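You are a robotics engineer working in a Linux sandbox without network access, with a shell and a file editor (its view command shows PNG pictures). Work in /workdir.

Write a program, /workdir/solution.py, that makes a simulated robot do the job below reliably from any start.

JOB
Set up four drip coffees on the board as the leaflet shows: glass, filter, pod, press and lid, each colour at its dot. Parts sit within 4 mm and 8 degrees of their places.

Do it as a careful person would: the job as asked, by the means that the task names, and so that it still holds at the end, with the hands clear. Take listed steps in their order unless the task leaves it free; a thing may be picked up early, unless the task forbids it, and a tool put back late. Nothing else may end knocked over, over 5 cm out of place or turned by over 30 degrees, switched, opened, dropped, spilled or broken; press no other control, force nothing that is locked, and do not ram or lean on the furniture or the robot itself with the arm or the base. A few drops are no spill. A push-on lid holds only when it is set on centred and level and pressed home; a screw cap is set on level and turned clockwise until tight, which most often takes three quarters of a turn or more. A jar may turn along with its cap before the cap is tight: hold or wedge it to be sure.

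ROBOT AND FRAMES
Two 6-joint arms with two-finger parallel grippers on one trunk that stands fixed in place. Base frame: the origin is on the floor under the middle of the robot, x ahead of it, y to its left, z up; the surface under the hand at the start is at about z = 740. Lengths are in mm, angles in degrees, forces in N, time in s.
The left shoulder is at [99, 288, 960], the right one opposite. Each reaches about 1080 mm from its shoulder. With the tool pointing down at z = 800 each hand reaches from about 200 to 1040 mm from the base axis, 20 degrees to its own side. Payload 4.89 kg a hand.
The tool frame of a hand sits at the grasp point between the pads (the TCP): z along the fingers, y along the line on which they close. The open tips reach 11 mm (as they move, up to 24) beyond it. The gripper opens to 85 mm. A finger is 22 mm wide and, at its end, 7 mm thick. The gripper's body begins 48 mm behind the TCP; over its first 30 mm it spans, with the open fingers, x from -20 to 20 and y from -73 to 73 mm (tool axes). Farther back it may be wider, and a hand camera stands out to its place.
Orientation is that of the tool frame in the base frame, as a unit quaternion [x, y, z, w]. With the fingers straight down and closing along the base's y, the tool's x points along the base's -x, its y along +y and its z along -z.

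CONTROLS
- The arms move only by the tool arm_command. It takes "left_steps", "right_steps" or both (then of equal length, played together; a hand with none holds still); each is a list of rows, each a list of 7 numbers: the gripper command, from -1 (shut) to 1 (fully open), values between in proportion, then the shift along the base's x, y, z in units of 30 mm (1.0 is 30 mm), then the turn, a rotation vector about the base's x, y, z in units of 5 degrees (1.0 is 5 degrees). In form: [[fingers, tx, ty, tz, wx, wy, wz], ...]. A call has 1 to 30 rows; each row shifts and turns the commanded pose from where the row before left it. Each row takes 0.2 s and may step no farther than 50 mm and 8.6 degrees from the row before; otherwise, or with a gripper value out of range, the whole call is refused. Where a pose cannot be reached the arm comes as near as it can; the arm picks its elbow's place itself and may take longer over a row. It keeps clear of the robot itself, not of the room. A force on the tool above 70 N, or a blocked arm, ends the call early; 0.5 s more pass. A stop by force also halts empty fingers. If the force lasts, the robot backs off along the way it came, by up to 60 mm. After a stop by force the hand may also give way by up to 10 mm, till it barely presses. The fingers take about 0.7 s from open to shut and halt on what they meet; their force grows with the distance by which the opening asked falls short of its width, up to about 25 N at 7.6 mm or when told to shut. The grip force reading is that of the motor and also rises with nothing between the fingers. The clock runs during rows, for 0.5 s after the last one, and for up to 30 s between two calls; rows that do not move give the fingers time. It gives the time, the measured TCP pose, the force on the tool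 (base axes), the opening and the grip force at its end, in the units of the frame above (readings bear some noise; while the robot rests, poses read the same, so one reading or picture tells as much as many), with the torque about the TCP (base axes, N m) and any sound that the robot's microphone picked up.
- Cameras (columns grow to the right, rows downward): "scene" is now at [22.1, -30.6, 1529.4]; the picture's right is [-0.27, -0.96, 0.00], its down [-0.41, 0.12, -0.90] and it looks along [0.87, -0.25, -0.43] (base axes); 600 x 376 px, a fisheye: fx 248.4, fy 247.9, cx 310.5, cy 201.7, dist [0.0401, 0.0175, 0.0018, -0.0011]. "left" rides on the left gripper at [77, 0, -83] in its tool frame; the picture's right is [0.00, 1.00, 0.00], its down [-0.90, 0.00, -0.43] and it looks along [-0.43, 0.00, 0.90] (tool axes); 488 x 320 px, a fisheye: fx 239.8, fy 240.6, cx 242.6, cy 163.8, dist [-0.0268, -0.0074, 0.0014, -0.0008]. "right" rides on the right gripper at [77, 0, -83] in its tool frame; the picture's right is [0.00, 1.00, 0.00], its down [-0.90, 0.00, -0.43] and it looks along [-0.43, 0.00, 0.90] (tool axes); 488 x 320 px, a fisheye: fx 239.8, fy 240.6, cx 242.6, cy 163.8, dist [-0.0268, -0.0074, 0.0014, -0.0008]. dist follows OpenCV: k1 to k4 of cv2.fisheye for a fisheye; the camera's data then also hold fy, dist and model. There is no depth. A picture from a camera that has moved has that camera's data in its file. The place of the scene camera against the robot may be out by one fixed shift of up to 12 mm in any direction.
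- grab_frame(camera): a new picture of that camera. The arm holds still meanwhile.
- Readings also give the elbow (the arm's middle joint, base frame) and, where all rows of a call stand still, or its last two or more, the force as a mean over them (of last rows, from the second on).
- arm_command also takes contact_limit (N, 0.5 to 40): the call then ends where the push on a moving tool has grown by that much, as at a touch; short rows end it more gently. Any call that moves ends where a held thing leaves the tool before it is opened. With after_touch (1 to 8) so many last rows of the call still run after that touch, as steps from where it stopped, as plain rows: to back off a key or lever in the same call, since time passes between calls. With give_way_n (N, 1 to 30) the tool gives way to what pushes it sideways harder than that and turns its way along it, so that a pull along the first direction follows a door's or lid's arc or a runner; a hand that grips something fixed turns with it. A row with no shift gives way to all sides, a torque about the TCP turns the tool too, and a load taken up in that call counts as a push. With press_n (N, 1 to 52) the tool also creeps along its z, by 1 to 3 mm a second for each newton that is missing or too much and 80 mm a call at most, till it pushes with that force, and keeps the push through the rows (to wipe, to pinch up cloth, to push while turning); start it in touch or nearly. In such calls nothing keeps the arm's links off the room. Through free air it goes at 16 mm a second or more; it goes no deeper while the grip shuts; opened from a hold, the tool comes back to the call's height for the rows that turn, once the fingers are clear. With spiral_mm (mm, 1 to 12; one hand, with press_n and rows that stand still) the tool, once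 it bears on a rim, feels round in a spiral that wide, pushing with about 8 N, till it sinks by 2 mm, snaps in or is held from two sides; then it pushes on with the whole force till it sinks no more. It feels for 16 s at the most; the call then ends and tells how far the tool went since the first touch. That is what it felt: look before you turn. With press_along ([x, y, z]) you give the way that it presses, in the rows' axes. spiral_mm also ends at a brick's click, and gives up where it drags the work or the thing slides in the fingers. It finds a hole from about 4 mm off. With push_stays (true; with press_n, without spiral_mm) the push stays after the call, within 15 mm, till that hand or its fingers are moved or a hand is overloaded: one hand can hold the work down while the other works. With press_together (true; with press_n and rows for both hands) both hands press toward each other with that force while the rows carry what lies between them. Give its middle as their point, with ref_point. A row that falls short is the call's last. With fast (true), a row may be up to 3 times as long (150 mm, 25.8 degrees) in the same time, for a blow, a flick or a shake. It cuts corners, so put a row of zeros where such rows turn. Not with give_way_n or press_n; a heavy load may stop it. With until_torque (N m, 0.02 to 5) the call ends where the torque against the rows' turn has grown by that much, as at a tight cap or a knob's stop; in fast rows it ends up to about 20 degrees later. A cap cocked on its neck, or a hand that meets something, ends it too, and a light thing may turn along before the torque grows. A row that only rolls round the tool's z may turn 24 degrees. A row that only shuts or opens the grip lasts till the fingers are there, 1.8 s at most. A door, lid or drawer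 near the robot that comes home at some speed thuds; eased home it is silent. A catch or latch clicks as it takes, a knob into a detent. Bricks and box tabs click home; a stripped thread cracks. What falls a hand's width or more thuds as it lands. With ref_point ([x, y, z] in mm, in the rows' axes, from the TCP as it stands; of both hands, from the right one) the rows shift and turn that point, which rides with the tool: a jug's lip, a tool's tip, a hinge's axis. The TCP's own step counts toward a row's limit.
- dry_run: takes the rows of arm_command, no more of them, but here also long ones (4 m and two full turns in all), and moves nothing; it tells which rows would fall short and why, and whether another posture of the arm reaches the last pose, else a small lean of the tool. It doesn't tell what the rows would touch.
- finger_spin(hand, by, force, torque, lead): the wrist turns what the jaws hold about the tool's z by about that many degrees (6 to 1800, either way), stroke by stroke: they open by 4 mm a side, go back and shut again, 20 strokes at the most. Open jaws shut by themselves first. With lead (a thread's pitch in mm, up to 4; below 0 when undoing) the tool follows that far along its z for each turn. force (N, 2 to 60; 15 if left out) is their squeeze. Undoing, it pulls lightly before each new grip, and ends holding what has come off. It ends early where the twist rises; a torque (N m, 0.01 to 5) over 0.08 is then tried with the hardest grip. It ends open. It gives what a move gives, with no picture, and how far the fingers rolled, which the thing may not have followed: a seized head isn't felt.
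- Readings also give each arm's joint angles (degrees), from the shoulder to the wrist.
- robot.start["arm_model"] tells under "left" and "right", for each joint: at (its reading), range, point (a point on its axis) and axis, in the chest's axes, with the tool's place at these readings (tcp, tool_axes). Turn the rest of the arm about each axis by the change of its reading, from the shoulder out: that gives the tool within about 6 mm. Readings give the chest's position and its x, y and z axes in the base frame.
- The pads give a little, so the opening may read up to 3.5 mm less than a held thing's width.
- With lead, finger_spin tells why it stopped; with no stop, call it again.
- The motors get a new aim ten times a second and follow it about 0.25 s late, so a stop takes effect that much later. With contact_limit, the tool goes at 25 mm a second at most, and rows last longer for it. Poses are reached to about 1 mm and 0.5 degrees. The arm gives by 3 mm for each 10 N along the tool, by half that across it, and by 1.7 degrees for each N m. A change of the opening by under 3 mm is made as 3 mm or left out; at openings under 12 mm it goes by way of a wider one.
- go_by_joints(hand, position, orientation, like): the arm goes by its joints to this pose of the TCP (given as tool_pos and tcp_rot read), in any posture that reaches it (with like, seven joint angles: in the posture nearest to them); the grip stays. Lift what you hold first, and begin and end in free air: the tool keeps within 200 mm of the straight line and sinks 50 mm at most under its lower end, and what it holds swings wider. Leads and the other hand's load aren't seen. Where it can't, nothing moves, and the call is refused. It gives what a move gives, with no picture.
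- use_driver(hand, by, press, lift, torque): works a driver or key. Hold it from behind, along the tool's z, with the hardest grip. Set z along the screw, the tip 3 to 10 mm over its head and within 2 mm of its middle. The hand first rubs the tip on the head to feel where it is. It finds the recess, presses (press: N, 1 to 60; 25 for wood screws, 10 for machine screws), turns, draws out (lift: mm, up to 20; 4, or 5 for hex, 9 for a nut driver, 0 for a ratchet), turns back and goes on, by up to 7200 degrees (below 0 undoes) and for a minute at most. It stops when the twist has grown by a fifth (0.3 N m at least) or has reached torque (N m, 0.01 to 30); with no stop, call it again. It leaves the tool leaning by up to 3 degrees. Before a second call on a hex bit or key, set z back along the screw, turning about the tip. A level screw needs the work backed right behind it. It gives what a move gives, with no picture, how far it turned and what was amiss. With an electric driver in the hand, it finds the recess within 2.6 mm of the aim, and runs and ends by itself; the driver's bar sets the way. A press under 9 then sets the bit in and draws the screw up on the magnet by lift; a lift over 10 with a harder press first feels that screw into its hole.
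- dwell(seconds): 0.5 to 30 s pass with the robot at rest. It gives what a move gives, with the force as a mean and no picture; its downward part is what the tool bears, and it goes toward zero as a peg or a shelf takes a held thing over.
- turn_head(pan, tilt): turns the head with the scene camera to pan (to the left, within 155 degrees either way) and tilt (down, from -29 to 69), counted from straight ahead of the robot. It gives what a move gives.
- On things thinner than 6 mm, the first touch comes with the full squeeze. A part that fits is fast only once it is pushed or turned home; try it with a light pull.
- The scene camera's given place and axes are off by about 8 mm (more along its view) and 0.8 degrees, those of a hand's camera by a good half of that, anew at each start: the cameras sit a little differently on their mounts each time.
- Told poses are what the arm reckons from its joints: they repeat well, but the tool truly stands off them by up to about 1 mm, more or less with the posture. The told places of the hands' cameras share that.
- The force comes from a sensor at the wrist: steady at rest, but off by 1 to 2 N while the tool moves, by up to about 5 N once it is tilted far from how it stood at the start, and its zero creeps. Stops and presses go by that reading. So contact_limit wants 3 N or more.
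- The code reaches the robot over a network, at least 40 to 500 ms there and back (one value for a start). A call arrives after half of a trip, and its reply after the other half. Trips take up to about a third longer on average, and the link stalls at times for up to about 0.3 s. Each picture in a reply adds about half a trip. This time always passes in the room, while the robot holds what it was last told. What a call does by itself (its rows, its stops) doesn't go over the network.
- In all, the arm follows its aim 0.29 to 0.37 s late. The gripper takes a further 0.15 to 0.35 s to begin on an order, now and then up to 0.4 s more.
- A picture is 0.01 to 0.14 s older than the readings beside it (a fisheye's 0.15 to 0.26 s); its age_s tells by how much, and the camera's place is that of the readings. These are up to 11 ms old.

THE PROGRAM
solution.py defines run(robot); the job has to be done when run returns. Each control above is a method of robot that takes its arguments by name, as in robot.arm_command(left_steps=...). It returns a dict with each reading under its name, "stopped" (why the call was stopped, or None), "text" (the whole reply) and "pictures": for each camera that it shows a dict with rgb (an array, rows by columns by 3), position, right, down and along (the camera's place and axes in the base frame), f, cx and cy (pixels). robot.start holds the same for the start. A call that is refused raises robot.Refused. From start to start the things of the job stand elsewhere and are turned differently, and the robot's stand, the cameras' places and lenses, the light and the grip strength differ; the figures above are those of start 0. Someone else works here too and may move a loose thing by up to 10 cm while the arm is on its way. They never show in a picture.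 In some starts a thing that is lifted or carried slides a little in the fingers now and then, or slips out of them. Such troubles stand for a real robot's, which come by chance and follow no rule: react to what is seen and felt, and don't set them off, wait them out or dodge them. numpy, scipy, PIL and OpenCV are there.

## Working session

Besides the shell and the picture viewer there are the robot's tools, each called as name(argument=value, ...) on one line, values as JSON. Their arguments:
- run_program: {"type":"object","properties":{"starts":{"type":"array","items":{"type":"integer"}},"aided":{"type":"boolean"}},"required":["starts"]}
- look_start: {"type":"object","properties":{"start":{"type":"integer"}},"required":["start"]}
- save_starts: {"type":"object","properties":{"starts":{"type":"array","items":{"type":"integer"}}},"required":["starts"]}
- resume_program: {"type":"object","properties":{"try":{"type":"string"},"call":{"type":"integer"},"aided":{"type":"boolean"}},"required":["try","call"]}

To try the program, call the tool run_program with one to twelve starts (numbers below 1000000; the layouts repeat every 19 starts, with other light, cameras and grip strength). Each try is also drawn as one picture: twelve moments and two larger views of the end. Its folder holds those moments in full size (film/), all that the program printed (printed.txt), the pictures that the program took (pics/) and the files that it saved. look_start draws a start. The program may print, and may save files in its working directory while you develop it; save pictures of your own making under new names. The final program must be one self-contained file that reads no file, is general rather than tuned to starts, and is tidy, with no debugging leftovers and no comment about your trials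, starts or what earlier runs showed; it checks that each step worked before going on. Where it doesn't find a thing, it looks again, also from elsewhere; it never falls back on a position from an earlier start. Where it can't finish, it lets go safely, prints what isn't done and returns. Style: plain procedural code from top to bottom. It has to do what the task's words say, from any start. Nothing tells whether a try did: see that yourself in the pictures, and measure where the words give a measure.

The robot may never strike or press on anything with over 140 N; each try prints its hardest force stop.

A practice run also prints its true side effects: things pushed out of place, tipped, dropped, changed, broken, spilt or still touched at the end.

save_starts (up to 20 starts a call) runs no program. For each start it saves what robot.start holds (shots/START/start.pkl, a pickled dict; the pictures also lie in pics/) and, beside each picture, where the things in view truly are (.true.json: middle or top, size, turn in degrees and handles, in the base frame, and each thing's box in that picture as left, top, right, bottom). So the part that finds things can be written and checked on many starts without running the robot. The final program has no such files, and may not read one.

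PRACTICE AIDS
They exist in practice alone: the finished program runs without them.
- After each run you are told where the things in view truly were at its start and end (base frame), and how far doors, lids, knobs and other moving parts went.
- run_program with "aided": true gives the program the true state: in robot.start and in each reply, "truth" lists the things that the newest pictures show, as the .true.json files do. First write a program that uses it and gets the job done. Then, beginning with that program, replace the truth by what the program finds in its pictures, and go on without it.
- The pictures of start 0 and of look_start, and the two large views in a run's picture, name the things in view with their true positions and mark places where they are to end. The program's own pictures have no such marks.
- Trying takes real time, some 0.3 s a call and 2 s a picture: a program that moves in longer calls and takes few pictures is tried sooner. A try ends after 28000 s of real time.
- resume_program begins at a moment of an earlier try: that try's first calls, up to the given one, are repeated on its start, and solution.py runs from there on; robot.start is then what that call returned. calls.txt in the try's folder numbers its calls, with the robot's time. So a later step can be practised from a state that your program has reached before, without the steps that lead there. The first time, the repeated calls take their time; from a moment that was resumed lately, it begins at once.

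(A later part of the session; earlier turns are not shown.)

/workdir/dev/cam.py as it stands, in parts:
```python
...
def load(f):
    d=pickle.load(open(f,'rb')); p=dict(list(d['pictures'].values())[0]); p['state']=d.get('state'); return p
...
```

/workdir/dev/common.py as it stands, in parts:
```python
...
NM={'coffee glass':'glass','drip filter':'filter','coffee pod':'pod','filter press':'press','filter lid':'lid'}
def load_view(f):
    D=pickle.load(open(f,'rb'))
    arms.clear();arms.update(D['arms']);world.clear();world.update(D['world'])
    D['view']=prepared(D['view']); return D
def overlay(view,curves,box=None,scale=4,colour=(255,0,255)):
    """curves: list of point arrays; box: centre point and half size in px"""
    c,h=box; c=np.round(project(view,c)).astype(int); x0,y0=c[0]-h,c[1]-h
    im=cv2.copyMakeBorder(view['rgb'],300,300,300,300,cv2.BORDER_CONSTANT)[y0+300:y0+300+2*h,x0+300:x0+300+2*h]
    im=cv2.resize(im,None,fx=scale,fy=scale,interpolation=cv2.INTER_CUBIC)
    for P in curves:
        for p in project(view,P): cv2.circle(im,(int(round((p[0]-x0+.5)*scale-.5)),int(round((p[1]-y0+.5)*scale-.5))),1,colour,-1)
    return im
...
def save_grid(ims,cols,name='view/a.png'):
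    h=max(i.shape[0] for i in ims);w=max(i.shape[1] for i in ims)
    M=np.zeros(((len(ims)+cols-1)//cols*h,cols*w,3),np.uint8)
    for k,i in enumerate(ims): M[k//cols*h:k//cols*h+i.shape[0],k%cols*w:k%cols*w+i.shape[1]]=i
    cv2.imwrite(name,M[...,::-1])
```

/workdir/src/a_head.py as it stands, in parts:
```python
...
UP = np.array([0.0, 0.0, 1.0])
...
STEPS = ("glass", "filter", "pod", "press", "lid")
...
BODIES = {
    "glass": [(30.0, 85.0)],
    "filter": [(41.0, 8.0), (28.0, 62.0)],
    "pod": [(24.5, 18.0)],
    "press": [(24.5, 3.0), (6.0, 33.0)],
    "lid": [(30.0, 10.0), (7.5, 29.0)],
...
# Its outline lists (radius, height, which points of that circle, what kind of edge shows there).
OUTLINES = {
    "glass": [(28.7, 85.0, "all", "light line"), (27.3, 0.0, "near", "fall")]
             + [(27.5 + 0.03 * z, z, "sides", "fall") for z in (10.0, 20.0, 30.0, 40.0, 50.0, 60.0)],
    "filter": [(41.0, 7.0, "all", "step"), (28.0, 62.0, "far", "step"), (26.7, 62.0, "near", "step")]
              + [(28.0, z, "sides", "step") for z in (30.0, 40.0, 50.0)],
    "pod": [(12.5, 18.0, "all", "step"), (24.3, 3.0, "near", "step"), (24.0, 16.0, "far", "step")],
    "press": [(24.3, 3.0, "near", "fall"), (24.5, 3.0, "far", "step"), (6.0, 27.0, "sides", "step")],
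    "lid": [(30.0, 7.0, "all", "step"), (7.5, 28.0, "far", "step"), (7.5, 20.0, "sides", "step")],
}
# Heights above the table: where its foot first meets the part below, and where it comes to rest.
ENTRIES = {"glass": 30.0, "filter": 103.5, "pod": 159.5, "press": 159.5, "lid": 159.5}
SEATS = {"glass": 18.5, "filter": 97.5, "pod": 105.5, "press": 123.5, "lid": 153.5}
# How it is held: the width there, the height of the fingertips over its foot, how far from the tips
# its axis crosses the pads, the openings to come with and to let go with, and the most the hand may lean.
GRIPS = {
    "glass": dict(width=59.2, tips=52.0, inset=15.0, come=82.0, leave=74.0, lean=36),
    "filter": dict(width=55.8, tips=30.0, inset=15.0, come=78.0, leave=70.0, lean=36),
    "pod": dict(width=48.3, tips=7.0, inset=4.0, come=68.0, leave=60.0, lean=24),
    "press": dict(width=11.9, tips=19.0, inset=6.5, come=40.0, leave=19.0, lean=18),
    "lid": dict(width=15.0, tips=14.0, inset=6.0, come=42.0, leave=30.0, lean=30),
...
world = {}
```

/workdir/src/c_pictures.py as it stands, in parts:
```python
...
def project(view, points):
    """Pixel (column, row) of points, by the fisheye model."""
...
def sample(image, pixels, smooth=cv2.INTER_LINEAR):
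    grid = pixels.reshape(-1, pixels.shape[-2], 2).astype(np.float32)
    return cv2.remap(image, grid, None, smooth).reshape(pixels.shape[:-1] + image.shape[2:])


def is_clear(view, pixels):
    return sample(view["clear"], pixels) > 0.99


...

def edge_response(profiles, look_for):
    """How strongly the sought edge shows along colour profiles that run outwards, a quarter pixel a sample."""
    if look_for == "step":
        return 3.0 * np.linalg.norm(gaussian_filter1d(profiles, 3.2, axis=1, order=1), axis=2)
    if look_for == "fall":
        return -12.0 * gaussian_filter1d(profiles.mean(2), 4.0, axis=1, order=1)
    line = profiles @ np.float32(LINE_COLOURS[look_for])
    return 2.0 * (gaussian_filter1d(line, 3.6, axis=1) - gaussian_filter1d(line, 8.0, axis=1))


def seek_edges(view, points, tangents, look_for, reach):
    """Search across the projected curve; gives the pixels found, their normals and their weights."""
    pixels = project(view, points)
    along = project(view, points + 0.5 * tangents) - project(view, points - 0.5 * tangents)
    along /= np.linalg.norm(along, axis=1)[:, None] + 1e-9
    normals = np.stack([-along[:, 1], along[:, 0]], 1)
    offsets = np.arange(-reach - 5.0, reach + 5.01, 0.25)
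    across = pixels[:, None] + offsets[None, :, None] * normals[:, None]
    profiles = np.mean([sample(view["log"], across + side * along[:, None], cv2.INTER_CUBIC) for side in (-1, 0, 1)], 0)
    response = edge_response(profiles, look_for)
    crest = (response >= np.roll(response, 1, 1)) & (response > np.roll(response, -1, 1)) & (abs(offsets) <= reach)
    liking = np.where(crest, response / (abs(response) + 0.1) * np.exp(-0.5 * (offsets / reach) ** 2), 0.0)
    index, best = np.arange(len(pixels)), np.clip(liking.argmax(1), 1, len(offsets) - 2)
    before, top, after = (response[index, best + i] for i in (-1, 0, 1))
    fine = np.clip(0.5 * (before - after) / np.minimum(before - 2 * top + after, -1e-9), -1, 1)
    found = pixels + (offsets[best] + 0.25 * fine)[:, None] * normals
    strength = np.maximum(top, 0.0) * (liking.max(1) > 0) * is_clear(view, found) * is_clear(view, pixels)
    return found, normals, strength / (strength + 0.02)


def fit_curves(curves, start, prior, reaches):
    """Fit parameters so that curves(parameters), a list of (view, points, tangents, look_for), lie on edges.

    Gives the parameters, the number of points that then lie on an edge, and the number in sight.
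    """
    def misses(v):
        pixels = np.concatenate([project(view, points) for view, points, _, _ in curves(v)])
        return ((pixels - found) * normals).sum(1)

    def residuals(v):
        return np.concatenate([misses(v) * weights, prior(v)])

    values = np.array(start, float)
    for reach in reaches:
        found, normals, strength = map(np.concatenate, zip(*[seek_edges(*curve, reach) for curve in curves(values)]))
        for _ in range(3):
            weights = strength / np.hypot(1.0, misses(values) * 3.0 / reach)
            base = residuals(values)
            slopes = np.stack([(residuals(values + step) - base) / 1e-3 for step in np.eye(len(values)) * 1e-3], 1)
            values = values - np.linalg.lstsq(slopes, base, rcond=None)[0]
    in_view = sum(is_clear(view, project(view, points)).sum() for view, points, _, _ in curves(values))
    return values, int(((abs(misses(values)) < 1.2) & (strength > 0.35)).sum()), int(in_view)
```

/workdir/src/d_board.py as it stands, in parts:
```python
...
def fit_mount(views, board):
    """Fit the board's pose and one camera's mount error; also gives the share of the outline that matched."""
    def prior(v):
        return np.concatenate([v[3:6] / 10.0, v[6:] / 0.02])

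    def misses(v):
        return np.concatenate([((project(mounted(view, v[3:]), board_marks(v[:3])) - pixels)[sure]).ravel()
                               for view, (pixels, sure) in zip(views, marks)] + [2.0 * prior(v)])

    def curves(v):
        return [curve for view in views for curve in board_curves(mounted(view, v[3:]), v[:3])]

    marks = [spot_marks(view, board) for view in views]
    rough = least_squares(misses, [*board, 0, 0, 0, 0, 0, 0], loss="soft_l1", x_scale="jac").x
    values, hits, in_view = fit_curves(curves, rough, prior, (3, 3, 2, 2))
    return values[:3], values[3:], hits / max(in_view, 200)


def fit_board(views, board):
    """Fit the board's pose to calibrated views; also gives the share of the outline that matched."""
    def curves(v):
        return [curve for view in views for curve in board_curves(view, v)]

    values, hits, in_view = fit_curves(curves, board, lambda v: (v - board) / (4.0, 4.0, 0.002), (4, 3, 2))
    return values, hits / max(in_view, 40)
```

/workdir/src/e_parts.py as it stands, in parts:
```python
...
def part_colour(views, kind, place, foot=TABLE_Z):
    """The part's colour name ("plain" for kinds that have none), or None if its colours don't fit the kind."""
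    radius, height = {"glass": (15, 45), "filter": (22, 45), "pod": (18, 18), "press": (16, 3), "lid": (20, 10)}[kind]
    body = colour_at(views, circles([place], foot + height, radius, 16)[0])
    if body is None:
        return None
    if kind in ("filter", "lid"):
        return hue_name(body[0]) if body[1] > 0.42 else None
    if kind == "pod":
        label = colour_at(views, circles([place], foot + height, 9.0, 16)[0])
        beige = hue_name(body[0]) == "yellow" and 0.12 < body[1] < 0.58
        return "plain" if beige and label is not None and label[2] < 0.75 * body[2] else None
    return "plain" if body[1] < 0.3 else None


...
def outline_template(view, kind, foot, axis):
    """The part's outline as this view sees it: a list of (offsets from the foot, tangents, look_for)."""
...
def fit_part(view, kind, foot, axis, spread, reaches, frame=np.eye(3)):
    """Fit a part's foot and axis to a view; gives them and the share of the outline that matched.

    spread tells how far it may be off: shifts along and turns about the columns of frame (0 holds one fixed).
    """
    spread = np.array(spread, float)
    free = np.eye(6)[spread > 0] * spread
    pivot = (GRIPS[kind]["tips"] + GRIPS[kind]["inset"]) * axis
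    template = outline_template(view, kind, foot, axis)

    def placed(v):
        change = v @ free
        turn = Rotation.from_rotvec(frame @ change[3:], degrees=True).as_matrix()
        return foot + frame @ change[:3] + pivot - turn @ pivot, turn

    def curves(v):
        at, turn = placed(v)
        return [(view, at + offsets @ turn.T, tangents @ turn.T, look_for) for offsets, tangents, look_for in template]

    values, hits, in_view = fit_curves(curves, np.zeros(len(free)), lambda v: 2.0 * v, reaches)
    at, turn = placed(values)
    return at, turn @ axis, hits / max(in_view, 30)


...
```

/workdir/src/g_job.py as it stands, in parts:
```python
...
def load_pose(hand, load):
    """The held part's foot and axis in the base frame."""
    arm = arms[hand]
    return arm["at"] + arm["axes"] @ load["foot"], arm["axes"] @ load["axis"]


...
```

View /workdir/view/a.png

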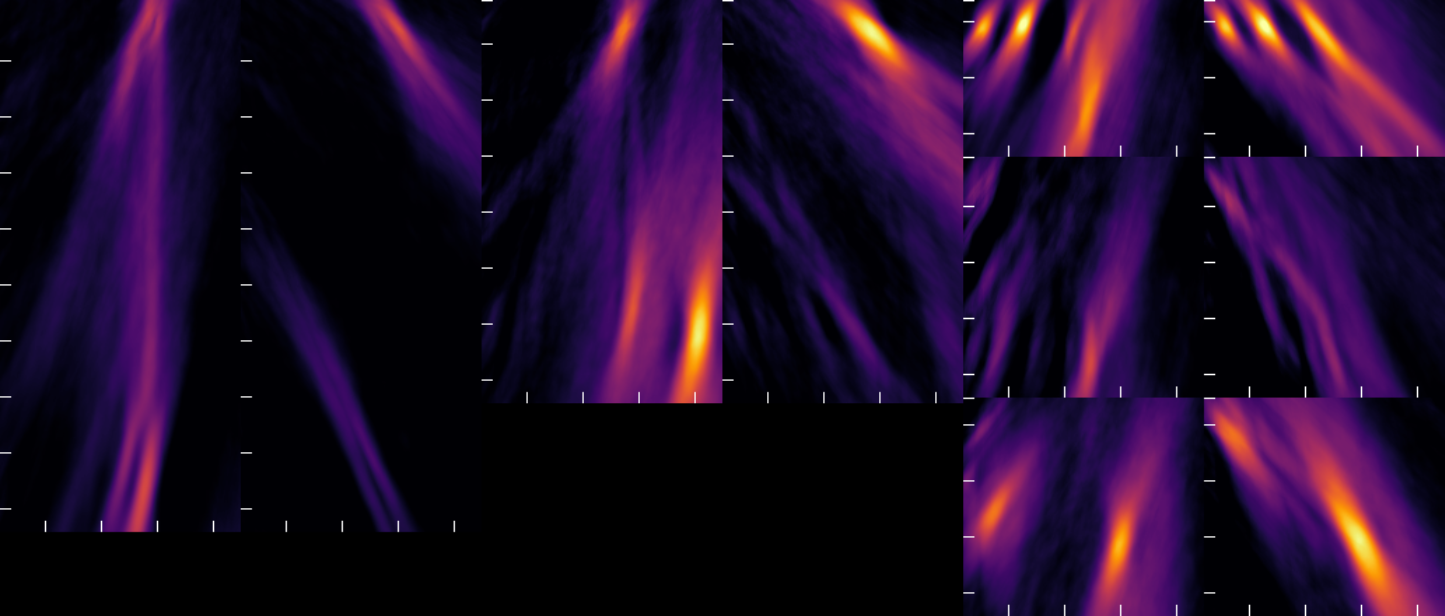

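```bash
cd /workdir; python3 - <<'EOF'
s=open('src/a_head.py').read()
a=s.index("OUTLINES = {"); b=s.index("# How it is held")
s=s[:a]+'''OUTLINES = {
    "glass": [(28.9, 85.4, "all", "light line"), (27.5, 1.5, "near", "fall")]
             + [(27.5 + 0.03 * z, z, "sides", "fall") for z in (10.0, 20.0, 30.0, 40.0, 50.0, 60.0)],
    "filter": [(40.7, 7.5, "all", "step"), (28.2, 62.0, "far", "step"), (27.1, 62.2, "near", "step")]
              + [(28.0, z, "sides", "step") for z in (30.0, 40.0, 50.0)],
    "pod": [(12.7, 19.3, "all", "step"), (5.5, 19.1, "all", "step"), (24.0, 4.0, "near", "step"),
            (22.8, 18.0, "far", "step")],
    "press": [(24.5, 1.5, "near", "step"), (24.8, 2.5, "far", "step"), (6.0, 33.0, "all", "step"),
              (6.0, 27.0, "sides", "step")],
    "lid": [(29.7, 9.0, "all", "step"), (7.5, 14.5, "near", "step"), (7.3, 28.3, "far", "step"),
            (7.5, 21.0, "sides", "step")],
}
# Heights above the table: where its foot first meets the part below, and where it comes to rest.
ENTRIES = {"glass": 30.0, "filter": 103.3, "pod": 158.0, "press": 158.0, "lid": 158.0}
SEATS = {"glass": 18.1, "filter": 96.1, "pod": 105.0, "press": 123.1, "lid": 151.5}
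'''+s[b:]
s=s.replace('"pod": [(24.5, 18.0)]','"pod": [(24.5, 19.0)]')
open('src/a_head.py','w').write(s)
s=open('src/c_pictures.py').read()
s=s.replace('''    Gives the parameters, the number of points that then lie on an edge, and the number in sight.''','''    Gives the parameters and how well the points in sight then lie on edges (0 to 1).''')
s=s.replace('''    return values, int(((abs(misses(values)) < 1.2) & (strength > 0.35)).sum()), int(in_view)''','''    return values, (strength * np.exp(-0.5 * (misses(values) / 0.8) ** 2)).sum() / max(in_view, 0.3 * len(strength))''')
open('src/c_pictures.py','w').write(s)
s=open('src/d_board.py').read()
s=s.replace('''    values, hits, in_view = fit_curves(curves, rough, prior, (3, 3, 2, 2))
    return values[:3], values[3:], hits / max(in_view, 200)''','''    values, quality = fit_curves(curves, rough, prior, (3, 3, 2, 2))
    return values[:3], values[3:], quality''')
s=s.replace('''    values, hits, in_view = fit_curves(curves, board, lambda v: (v - board) / (4.0, 4.0, 0.002), (4, 3, 2))
    return values, hits / max(in_view, 40)''','''    return fit_curves(curves, board, lambda v: (v - board) / (4.0, 4.0, 0.002), (4, 3, 2))''')
s=s.replace("also gives the share of the outline that matched","also gives the quality of the fit")
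open('src/d_board.py','w').write(s)
s=open('src/e_parts.py').read()
s=s.replace('''    values, hits, in_view = fit_curves(curves, np.zeros(len(free)), lambda v: 2.0 * v, reaches)
    at, turn = placed(values)
    return at, turn @ axis, hits / max(in_view, 30)''','''    values, quality = fit_curves(curves, np.zeros(len(free)), lambda v: 2.0 * v, reaches)
    at, turn = placed(values)
    return at, turn @ axis, quality''').replace("gives them and the share of the outline that matched","gives them and the quality of the fit")
s=s.replace('"pod": (18, 18)','"pod": (18, 18.5)')
open('src/e_parts.py','w').write(s)
EOF
cat > dev/t_hand.py <<'EOF'
exec(open('/workdir/dev/common.py').read())
np.set_printoptions(precision=1,suppress=True,linewidth=200)
MID={'glass':42.6,'filter':31,'pod':9.3,'press':16.3,'lid':14.3}
def cases(dirs,caller):
    for d in dirs:
        for f in sorted(glob.glob(d+'/v*.pkl')):
            if pickle.load(open(f,'rb'))['caller']==caller: yield f,load_view(f)
def multi(v,k,foot,axis):
    return [fit_part(v,k,foot-s*UP,axis,(1.5,0.7,1.5,0,1.5,0),(5,3,2),v['axes']) for s in np.arange(-12,12.1,2)]
R={}
for f,D in cases(sys.argv[1:],'put'):
    v=D['view']; load=D['loc']['load']; k=load['kind']
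    if abs(v['opening']-GRIPS[k]['width'])>4: continue
    foot,axis=load_pose(v['hand'],load); mid=foot+MID[k]*axis
    T=[t for t in D['truth'] if NM[t['name']]==k and np.linalg.norm(t['centre']-mid)<30]
    F=multi(v,k,foot,axis); f2,a2,q=max(F,key=lambda x:x[2]); m2=f2+MID[k]*a2; ax=v['axes']
    q2=max([x[2] for x in F if abs(x[0][2]-f2[2])>2.5]+[0])
    e=(m2-(T[0]['centre'] if T else mid))@ax
    R.setdefault(k,[]).append((*e,np.degrees(np.cross(axis,a2)@ax[:,1]),q,q2))
    if abs(e).max()>2.2 or q-q2<0.08: print(k,f[-13:-4],e,'q %.2f/%.2f'%(q,q2))
np.set_printoptions(precision=2)
for k in R: r=np.array(R[k]); print(k,'mean',r.mean(0),'sd',r.std(0),'qmin',r[:,4].min().round(2),'q2max',r[:,5].max().round(2))
EOF
time python3 dev/t_hand.py runs/008_*
```

```text
glass 105/v0038 [-0.2 -0.2 -3.1] q 0.55/0.42
glass 105/v0072 [ 0.2  0.2 -2.3] q 0.57/0.52
glass 105/v0089 [ 0.3 -0.3 -0.6] q 0.56/0.50
press 105/v0275 [-0.1 -0.3 -0.2] q 0.59/0.57
press 105/v0292 [-0.6 -0.5  0.5] q 0.67/0.63
press 105/v0309 [ 1.1 -0.3  0.5] q 0.59/0.52
press 105/v0326 [-0.4  0.6  0.9] q 0.58/0.51
glass 106/v0038 [-0.6  0.1 -1.7] q 0.58/0.58
glass 106/v0115 [-1.1 -0.5 -0.9] q 0.59/0.58
press 106/v0274 [-1.3 -0.3 -1.2] q 0.70/0.63
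press 106/v0291 [-0.5  0.3  0.7] q 0.63/0.57
press 106/v0308 [ 0.   0.3 -0.8] q 0.71/0.65
glass 107/v0055 [ 0.  -1.2 -1.7] q 0.54/0.53
glass 107/v0072 [ 0.6 -0.2 -0.7] q 0.63/0.57
glass 107/v0089 [ 0.1 -0.7 -0. ] q 0.59/0.52
pod 107/v0229 [ 1.7 -0.4 -1.9] q 0.61/0.55
press 107/v0247 [ 0.2 -0.5 -2. ] q 0.64/0.58
press 107/v0264 [ 0.9 -0.2  0.6] q 0.62/0.57
press 107/v0298 [ 0.9  0.2 -1.8] q 0.73/0.69
lid 107/v0333 [ 1.5 -1.2 -2.8] q 0.69/0.57
glass 108/v0038 [-0.4 -0.5 -1.7] q 0.66/0.60
glass 108/v0071 [ 0.8  1.7 -1. ] q 0.62/0.55
glass 108/v0088 [ 0.1  0.1 -2.5] q 0.70/0.55
press 108/v0246 [-0.3 -0.3 -0.8] q 0.72/0.66
press 108/v0263 [-0.7 -0.3 -0.6] q 0.76/0.71
press 108/v0280 [1.  0.5 0.4] q 0.66/0.61
press 108/v0297 [ 1.3  1.5 -3.5] q 0.62/0.59
glass 109/v0038 [ 0.6  0.5 -2. ] q 0.63/0.56
glass 109/v0045 [-0.5  0.1 -2. ] q 0.63/0.58
glass 109/v0052 [-0.1  1.  -1.8] q 0.64/0.58
glass 109/v0059 [ 0.3  1.  -2. ] q 0.65/0.58
glass 110/v0038 [-0.   0.  -0.5] q 0.64/0.59
glass 110/v0055 [-0.1 -0.5 -1. ] q 0.58/0.56
glass mean [ 0.1   0.07 -1.33  0.22  0.61  0.54] sd [0.51 0.72 0.77 0.26 0.04 0.04] qmin 0.54 q2max 0.6
filter mean [-0.08  0.03 -0.42  0.35  0.8   0.54] sd [0.71 0.72 0.69 0.36 0.05 0.07] qmin 0.67 q2max 0.65
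pod mean [ 1.01  0.05 -1.46  0.85  0.74  0.43] sd [0.72 0.54 0.46 0.22 0.09 0.09] qmin 0.6 q2max 0.6
press mean [ 0.13  0.06 -0.36  0.01  0.67  0.61] sd [0.73 0.52 1.3  0.28 0.06 0.06] qmin 0.58 q2max 0.73
lid mean [ 0.58  0.05 -0.56 -0.44  0.73  0.48] sd [0.64 0.64 1.   0.45 0.04 0.04] qmin 0.67 q2max 0.57
real	0m23.786s
user	0m23.573s
sys	0m0.209s
```

```bash
cd /workdir; python3 - <<'EOF'
s=open('src/c_pictures.py').read()
s=s.replace('def edge_response(profiles, look_for):','def edge_response(profiles, look_for, zoom):')
s=s.replace('''    return 2.0 * (gaussian_filter1d(line, 3.6, axis=1) - gaussian_filter1d(line, 8.0, axis=1))''','''    return 2.0 * (gaussian_filter1d(line, 3.6 * zoom, axis=1) - gaussian_filter1d(line, 8.0 * zoom, axis=1))''')
s=s.replace('''    along /= np.linalg.norm(along, axis=1)[:, None] + 1e-9
''','''    zoom = max(1.0, np.linalg.norm(along, axis=1).mean() / 1.3)
    along /= np.linalg.norm(along, axis=1)[:, None] + 1e-9
''').replace("offsets = np.arange(-reach - 5.0, reach + 5.01, 0.25)","offsets = np.arange(-reach - 8.0, reach + 8.01, 0.25)").replace("edge_response(profiles, look_for)\n","edge_response(profiles, look_for, zoom)\n")
open('src/c_pictures.py','w').write(s)
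EOF
cat > dev/t_q.py <<'EOF'
exec(open('/workdir/dev/common.py').read())
np.set_printoptions(precision=2,suppress=True,linewidth=200)
rng=np.random.default_rng(0)
def qual(view,kind,foot,axis):
    """direction-aware edge score along the template"""
    img=cv2.GaussianBlur(view['log'],(0,0),0.9); gx=cv2.Sobel(img,-1,1,0,scale=.125);gy=cv2.Sobel(img,-1,0,1,scale=.125)
    tot=n=0
    for o,t,lf in outline_template(view,kind,foot,axis):
        px=project(view,foot+o); d=project(view,foot+o+.5*t)-px; d/=np.linalg.norm(d,axis=1)[:,None]; c=is_clear(view,px)
        nn=np.stack([-d[:,1],d[:,0]],1); best=0
        offs=(-1.3,1.3) if 'line' in lf else (0,)
        for s in offs:
            X,Y=sample(gx,px+s*nn),sample(gy,px+s*nn)
            a=((-X*d[:,1:]+Y*d[:,:1])**2).sum(1); b=((X*d[:,:1]+Y*d[:,1:])**2).sum(1)
            best=best+(a-b)/(a+b+1e-4)/len(offs)
        tot+=(best*c).sum(); n+=c.sum()
    return tot/max(n,30)
R={}
for f in sorted(glob.glob('runs/008_*/v*.pkl')):
    if pickle.load(open(f,'rb'))['caller']!='take': continue
    D=load_view(f); v=D['view']; k=D['loc']['kind']; p=D['loc']['part']['foot']
    if '110' in f and int(f[-8:-4])>145: continue
    r=R.setdefault(k,([],[]))
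    foot,_,q=fit_part(v,k,p,UP,(5,5,0,0,0,0),(7,4,3,2)); r[0].append((q,qual(v,k,foot,UP)))
    if q<.5: print(f,k,q,D['loc']['part'])
    for _ in range(4):
        a=rng.uniform(0,6.3); p2=p+rng.uniform(14,70)*np.array([np.cos(a),np.sin(a),0])
        foot,_,q=fit_part(v,k,p2,UP,(5,5,0,0,0,0),(7,4,3,2))
        if np.linalg.norm(foot-p)>6: r[1].append((q,qual(v,k,foot,UP)))
for k,(a,b) in R.items(): print(k,'present min/med',np.min(a,0),np.median(a,0),'absent med/95/max',np.median(b,0),np.percentile(b,95,0),np.max(b,0))
EOF
python3 dev/t_q.py;  python3 dev/t_hand.py runs/008_* | tail -5
```

```text
runs/008_start105/v0049.pkl glass 0.41541150442315117 {'kind': 'glass', 'colour': 'plain', 'foot': array([ 900., -290.,  740.]), 'score': 0.35340234637260437}
runs/008_start105/v0083.pkl glass 0.37821969268127575 {'kind': 'glass', 'colour': 'plain', 'foot': array([ 864., -180.,  740.]), 'score': 0.3962644934654236}
runs/008_start105/v0269.pkl press 0.4129200856496886 {'kind': 'press', 'colour': 'plain', 'foot': array([588.,  32., 740.]), 'score': 0.5426232814788818}
runs/008_start105/v0286.pkl press 0.4720904252074031 {'kind': 'press', 'colour': 'plain', 'foot': array([616., 108., 740.]), 'score': 0.48463502526283264}
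runs/008_start105/v0303.pkl press 0.43611878799008497 {'kind': 'press', 'colour': 'plain', 'foot': array([ 622., -154.,  740.]), 'score': 0.4526374340057373}
runs/008_start105/v0320.pkl press 0.43426764857058753 {'kind': 'press', 'colour': 'plain', 'foot': array([624., -60., 740.]), 'score': 0.43246766924858093}
runs/008_start106/v0049.pkl glass 0.48766026317365396 {'kind': 'glass', 'colour': 'plain', 'foot': array([ 862., -466.,  740.]), 'score': 0.3727197051048279}
runs/008_start106/v0285.pkl press 0.4907155773055648 {'kind': 'press', 'colour': 'plain', 'foot': array([474., -30., 740.]), 'score': 0.56009441614151}
runs/008_start106/v0302.pkl press 0.4782914168586024 {'kind': 'press', 'colour': 'plain', 'foot': array([ 486., -216.,  740.]), 'score': 0.5297157168388367}
runs/008_start107/v0241.pkl press 0.40483505029645733 {'kind': 'press', 'colour': 'plain', 'foot': array([ 470., -126.,  740.]), 'score': 0.5956802368164062}
runs/008_start107/v0258.pkl press 0.4688335876502824 {'kind': 'press', 'colour': 'plain', 'foot': array([ 470., -206.,  740.]), 'score': 0.6029854416847229}
runs/008_start110/v0091.pkl glass 0.11762054950482549 {'kind': 'glass', 'colour': 'plain', 'foot': array([ 382., -220.,  740.]), 'score': np.float64(0.3189429879188537)}
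runs/008_start110/v0113.pkl glass 0.12436069152668587 {'kind': 'glass', 'colour': 'plain', 'foot': array([ 380., -220.,  740.]), 'score': np.float64(0.33348332941532133)}
glass present min/med [ 0.12 -0.  ] [0.59 0.78] absent med/95/max [0.12 0.  ] [0.21 0.23] [0.24 0.31]
filter present min/med [0.55 0.92] [0.63 0.94] absent med/95/max [ 0.25 -0.  ] [0.32 0.35] [0.34 0.4 ]
pod present min/med [0.61 0.96] [0.75 0.98] absent med/95/max [0.19 0.01] [0.29 0.12] [0.32 0.29]
press present min/med [0.4 0.5] [0.51 0.63] absent med/95/max [0.22 0.02] [0.27 0.16] [0.28 0.22]
lid present min/med [0.67 0.94] [0.72 0.98] absent med/95/max [ 0.22 -0.01] [0.3 0.2] [0.32 0.26]
glass mean [ 0.05  0.07 -1.34  0.33  0.6   0.54] sd [0.47 0.71 1.11 0.21 0.04 0.03] qmin 0.53 q2max 0.59
filter mean [-0.08  0.03 -0.42  0.35  0.8   0.54] sd [0.71 0.72 0.69 0.36 0.05 0.07] qmin 0.67 q2max 0.65
pod mean [ 1.01  0.05 -1.46  0.85  0.74  0.43] sd [0.72 0.54 0.46 0.22 0.09 0.09] qmin 0.6 q2max 0.6
press mean [ 0.13  0.06 -0.36  0.01  0.67  0.61] sd [0.73 0.52 1.3  0.28 0.06 0.06] qmin 0.58 q2max 0.73
lid mean [ 0.58  0.05 -0.56 -0.44  0.73  0.48] sd [0.64 0.64 1.   0.45 0.04 0.04] qmin 0.67 q2max 0.57
```

```bash
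cd /workdir; cat > /tmp/t.py <<'EOF'
exec(open('/workdir/dev/common.py').read())
ims=[]
for f in sorted(glob.glob('runs/008_start110/v00[78]*.pkl')):
    D=load_view(f);v=D['view']
    if v['hand']=='left' and v['origin'][0]>600 and D['caller']=='look_from': ims.append(cv2.resize(v['rgb'],None,fx=1.3,fy=1.3,interpolation=cv2.INTER_CUBIC))
print(world['leaflet'][[0,-1]],[t for t in D['truth'] if t['tilt']>5])
save_grid(ims[:4],2)
EOF
python3 /tmp/t.py; python3 -c "
import json,glob
print({t['name']:t['size'] for f in glob.glob('/workdir/shots/0/pics/*.true.json') for t in json.load(open(f))['things']})"
```

```text
[[1051.326   -226.63995]
 [1011.32605  205.36005]] [{'name': 'coffee glass', 'centre': [1026.0, 243.0, 769.0], 'size': [60.0, 58.0, 85.0], 'yaw': 148.0, 'tilt': 88, 'foot_top_z': [730.0, 808.0]}]
{'coffee glass': [60.0, 58.0, 85.0], 'drip filter': [82.0, 82.0, 62.0], 'coffee pod': [49.0, 49.0, 18.0], 'filter press': [49.0, 49.0, 33.0], 'filter lid': [60.0, 60.0, 29.0]}
```

View /workdir/view/a.png

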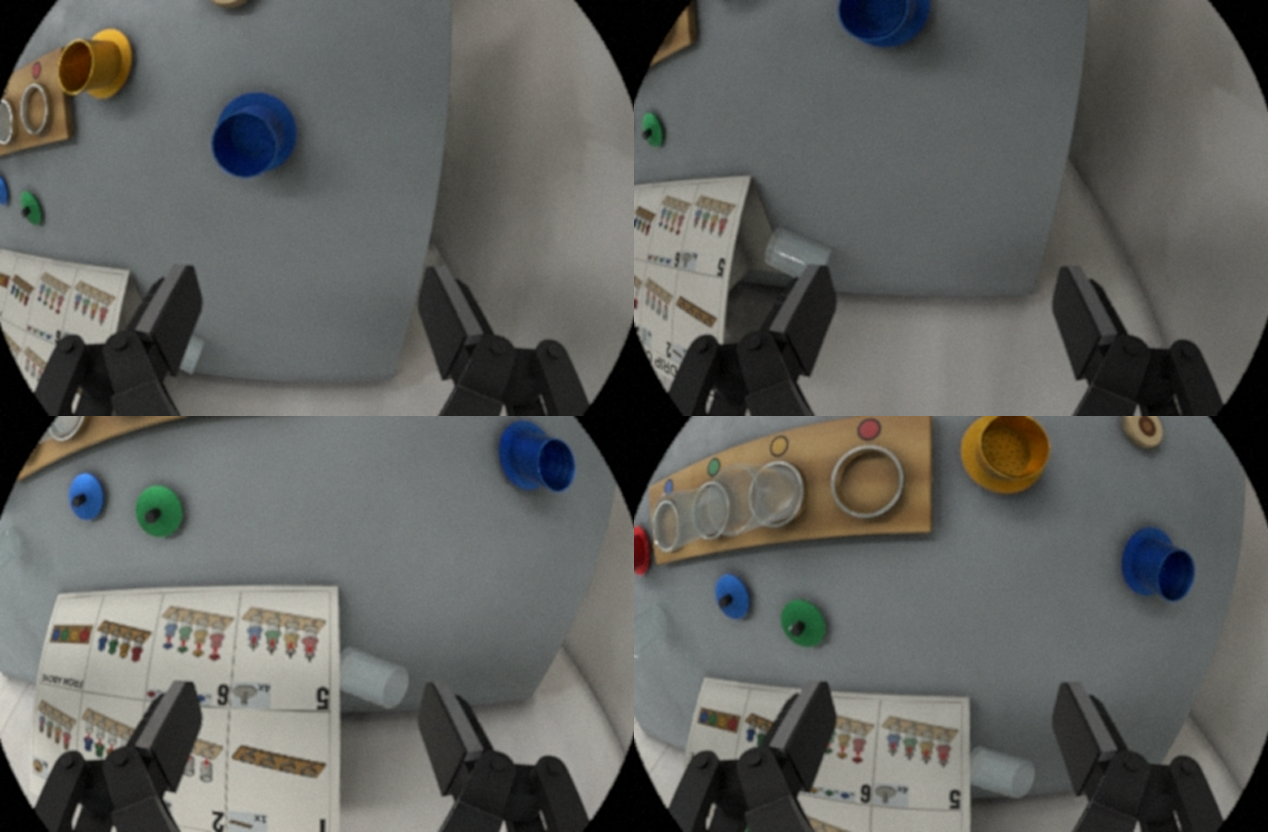

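```bash
cd /workdir; cat > /tmp/t.py <<'EOF'
exec(open('/workdir/dev/common.py').read())
ims={}
for f in sorted(glob.glob('runs/008_start10[567]/v*.pkl')):
    if pickle.load(open(f,'rb'))['caller']!='put': continue
    D=load_view(f);v=D['view'];k=D['loc']['kind']
    if v['opening']<84: continue
    foot=D['loc']['part']['foot']
    ims.setdefault(k,[]).append(overlay(v,[],(foot+UP*BODIES[k][-1][1]*.6,64),2))
save_grid([i for k in STEPS for i in ims[k][::2]],6)
EOF
python3 /tmp/t.py
```

```text
(no output)
```

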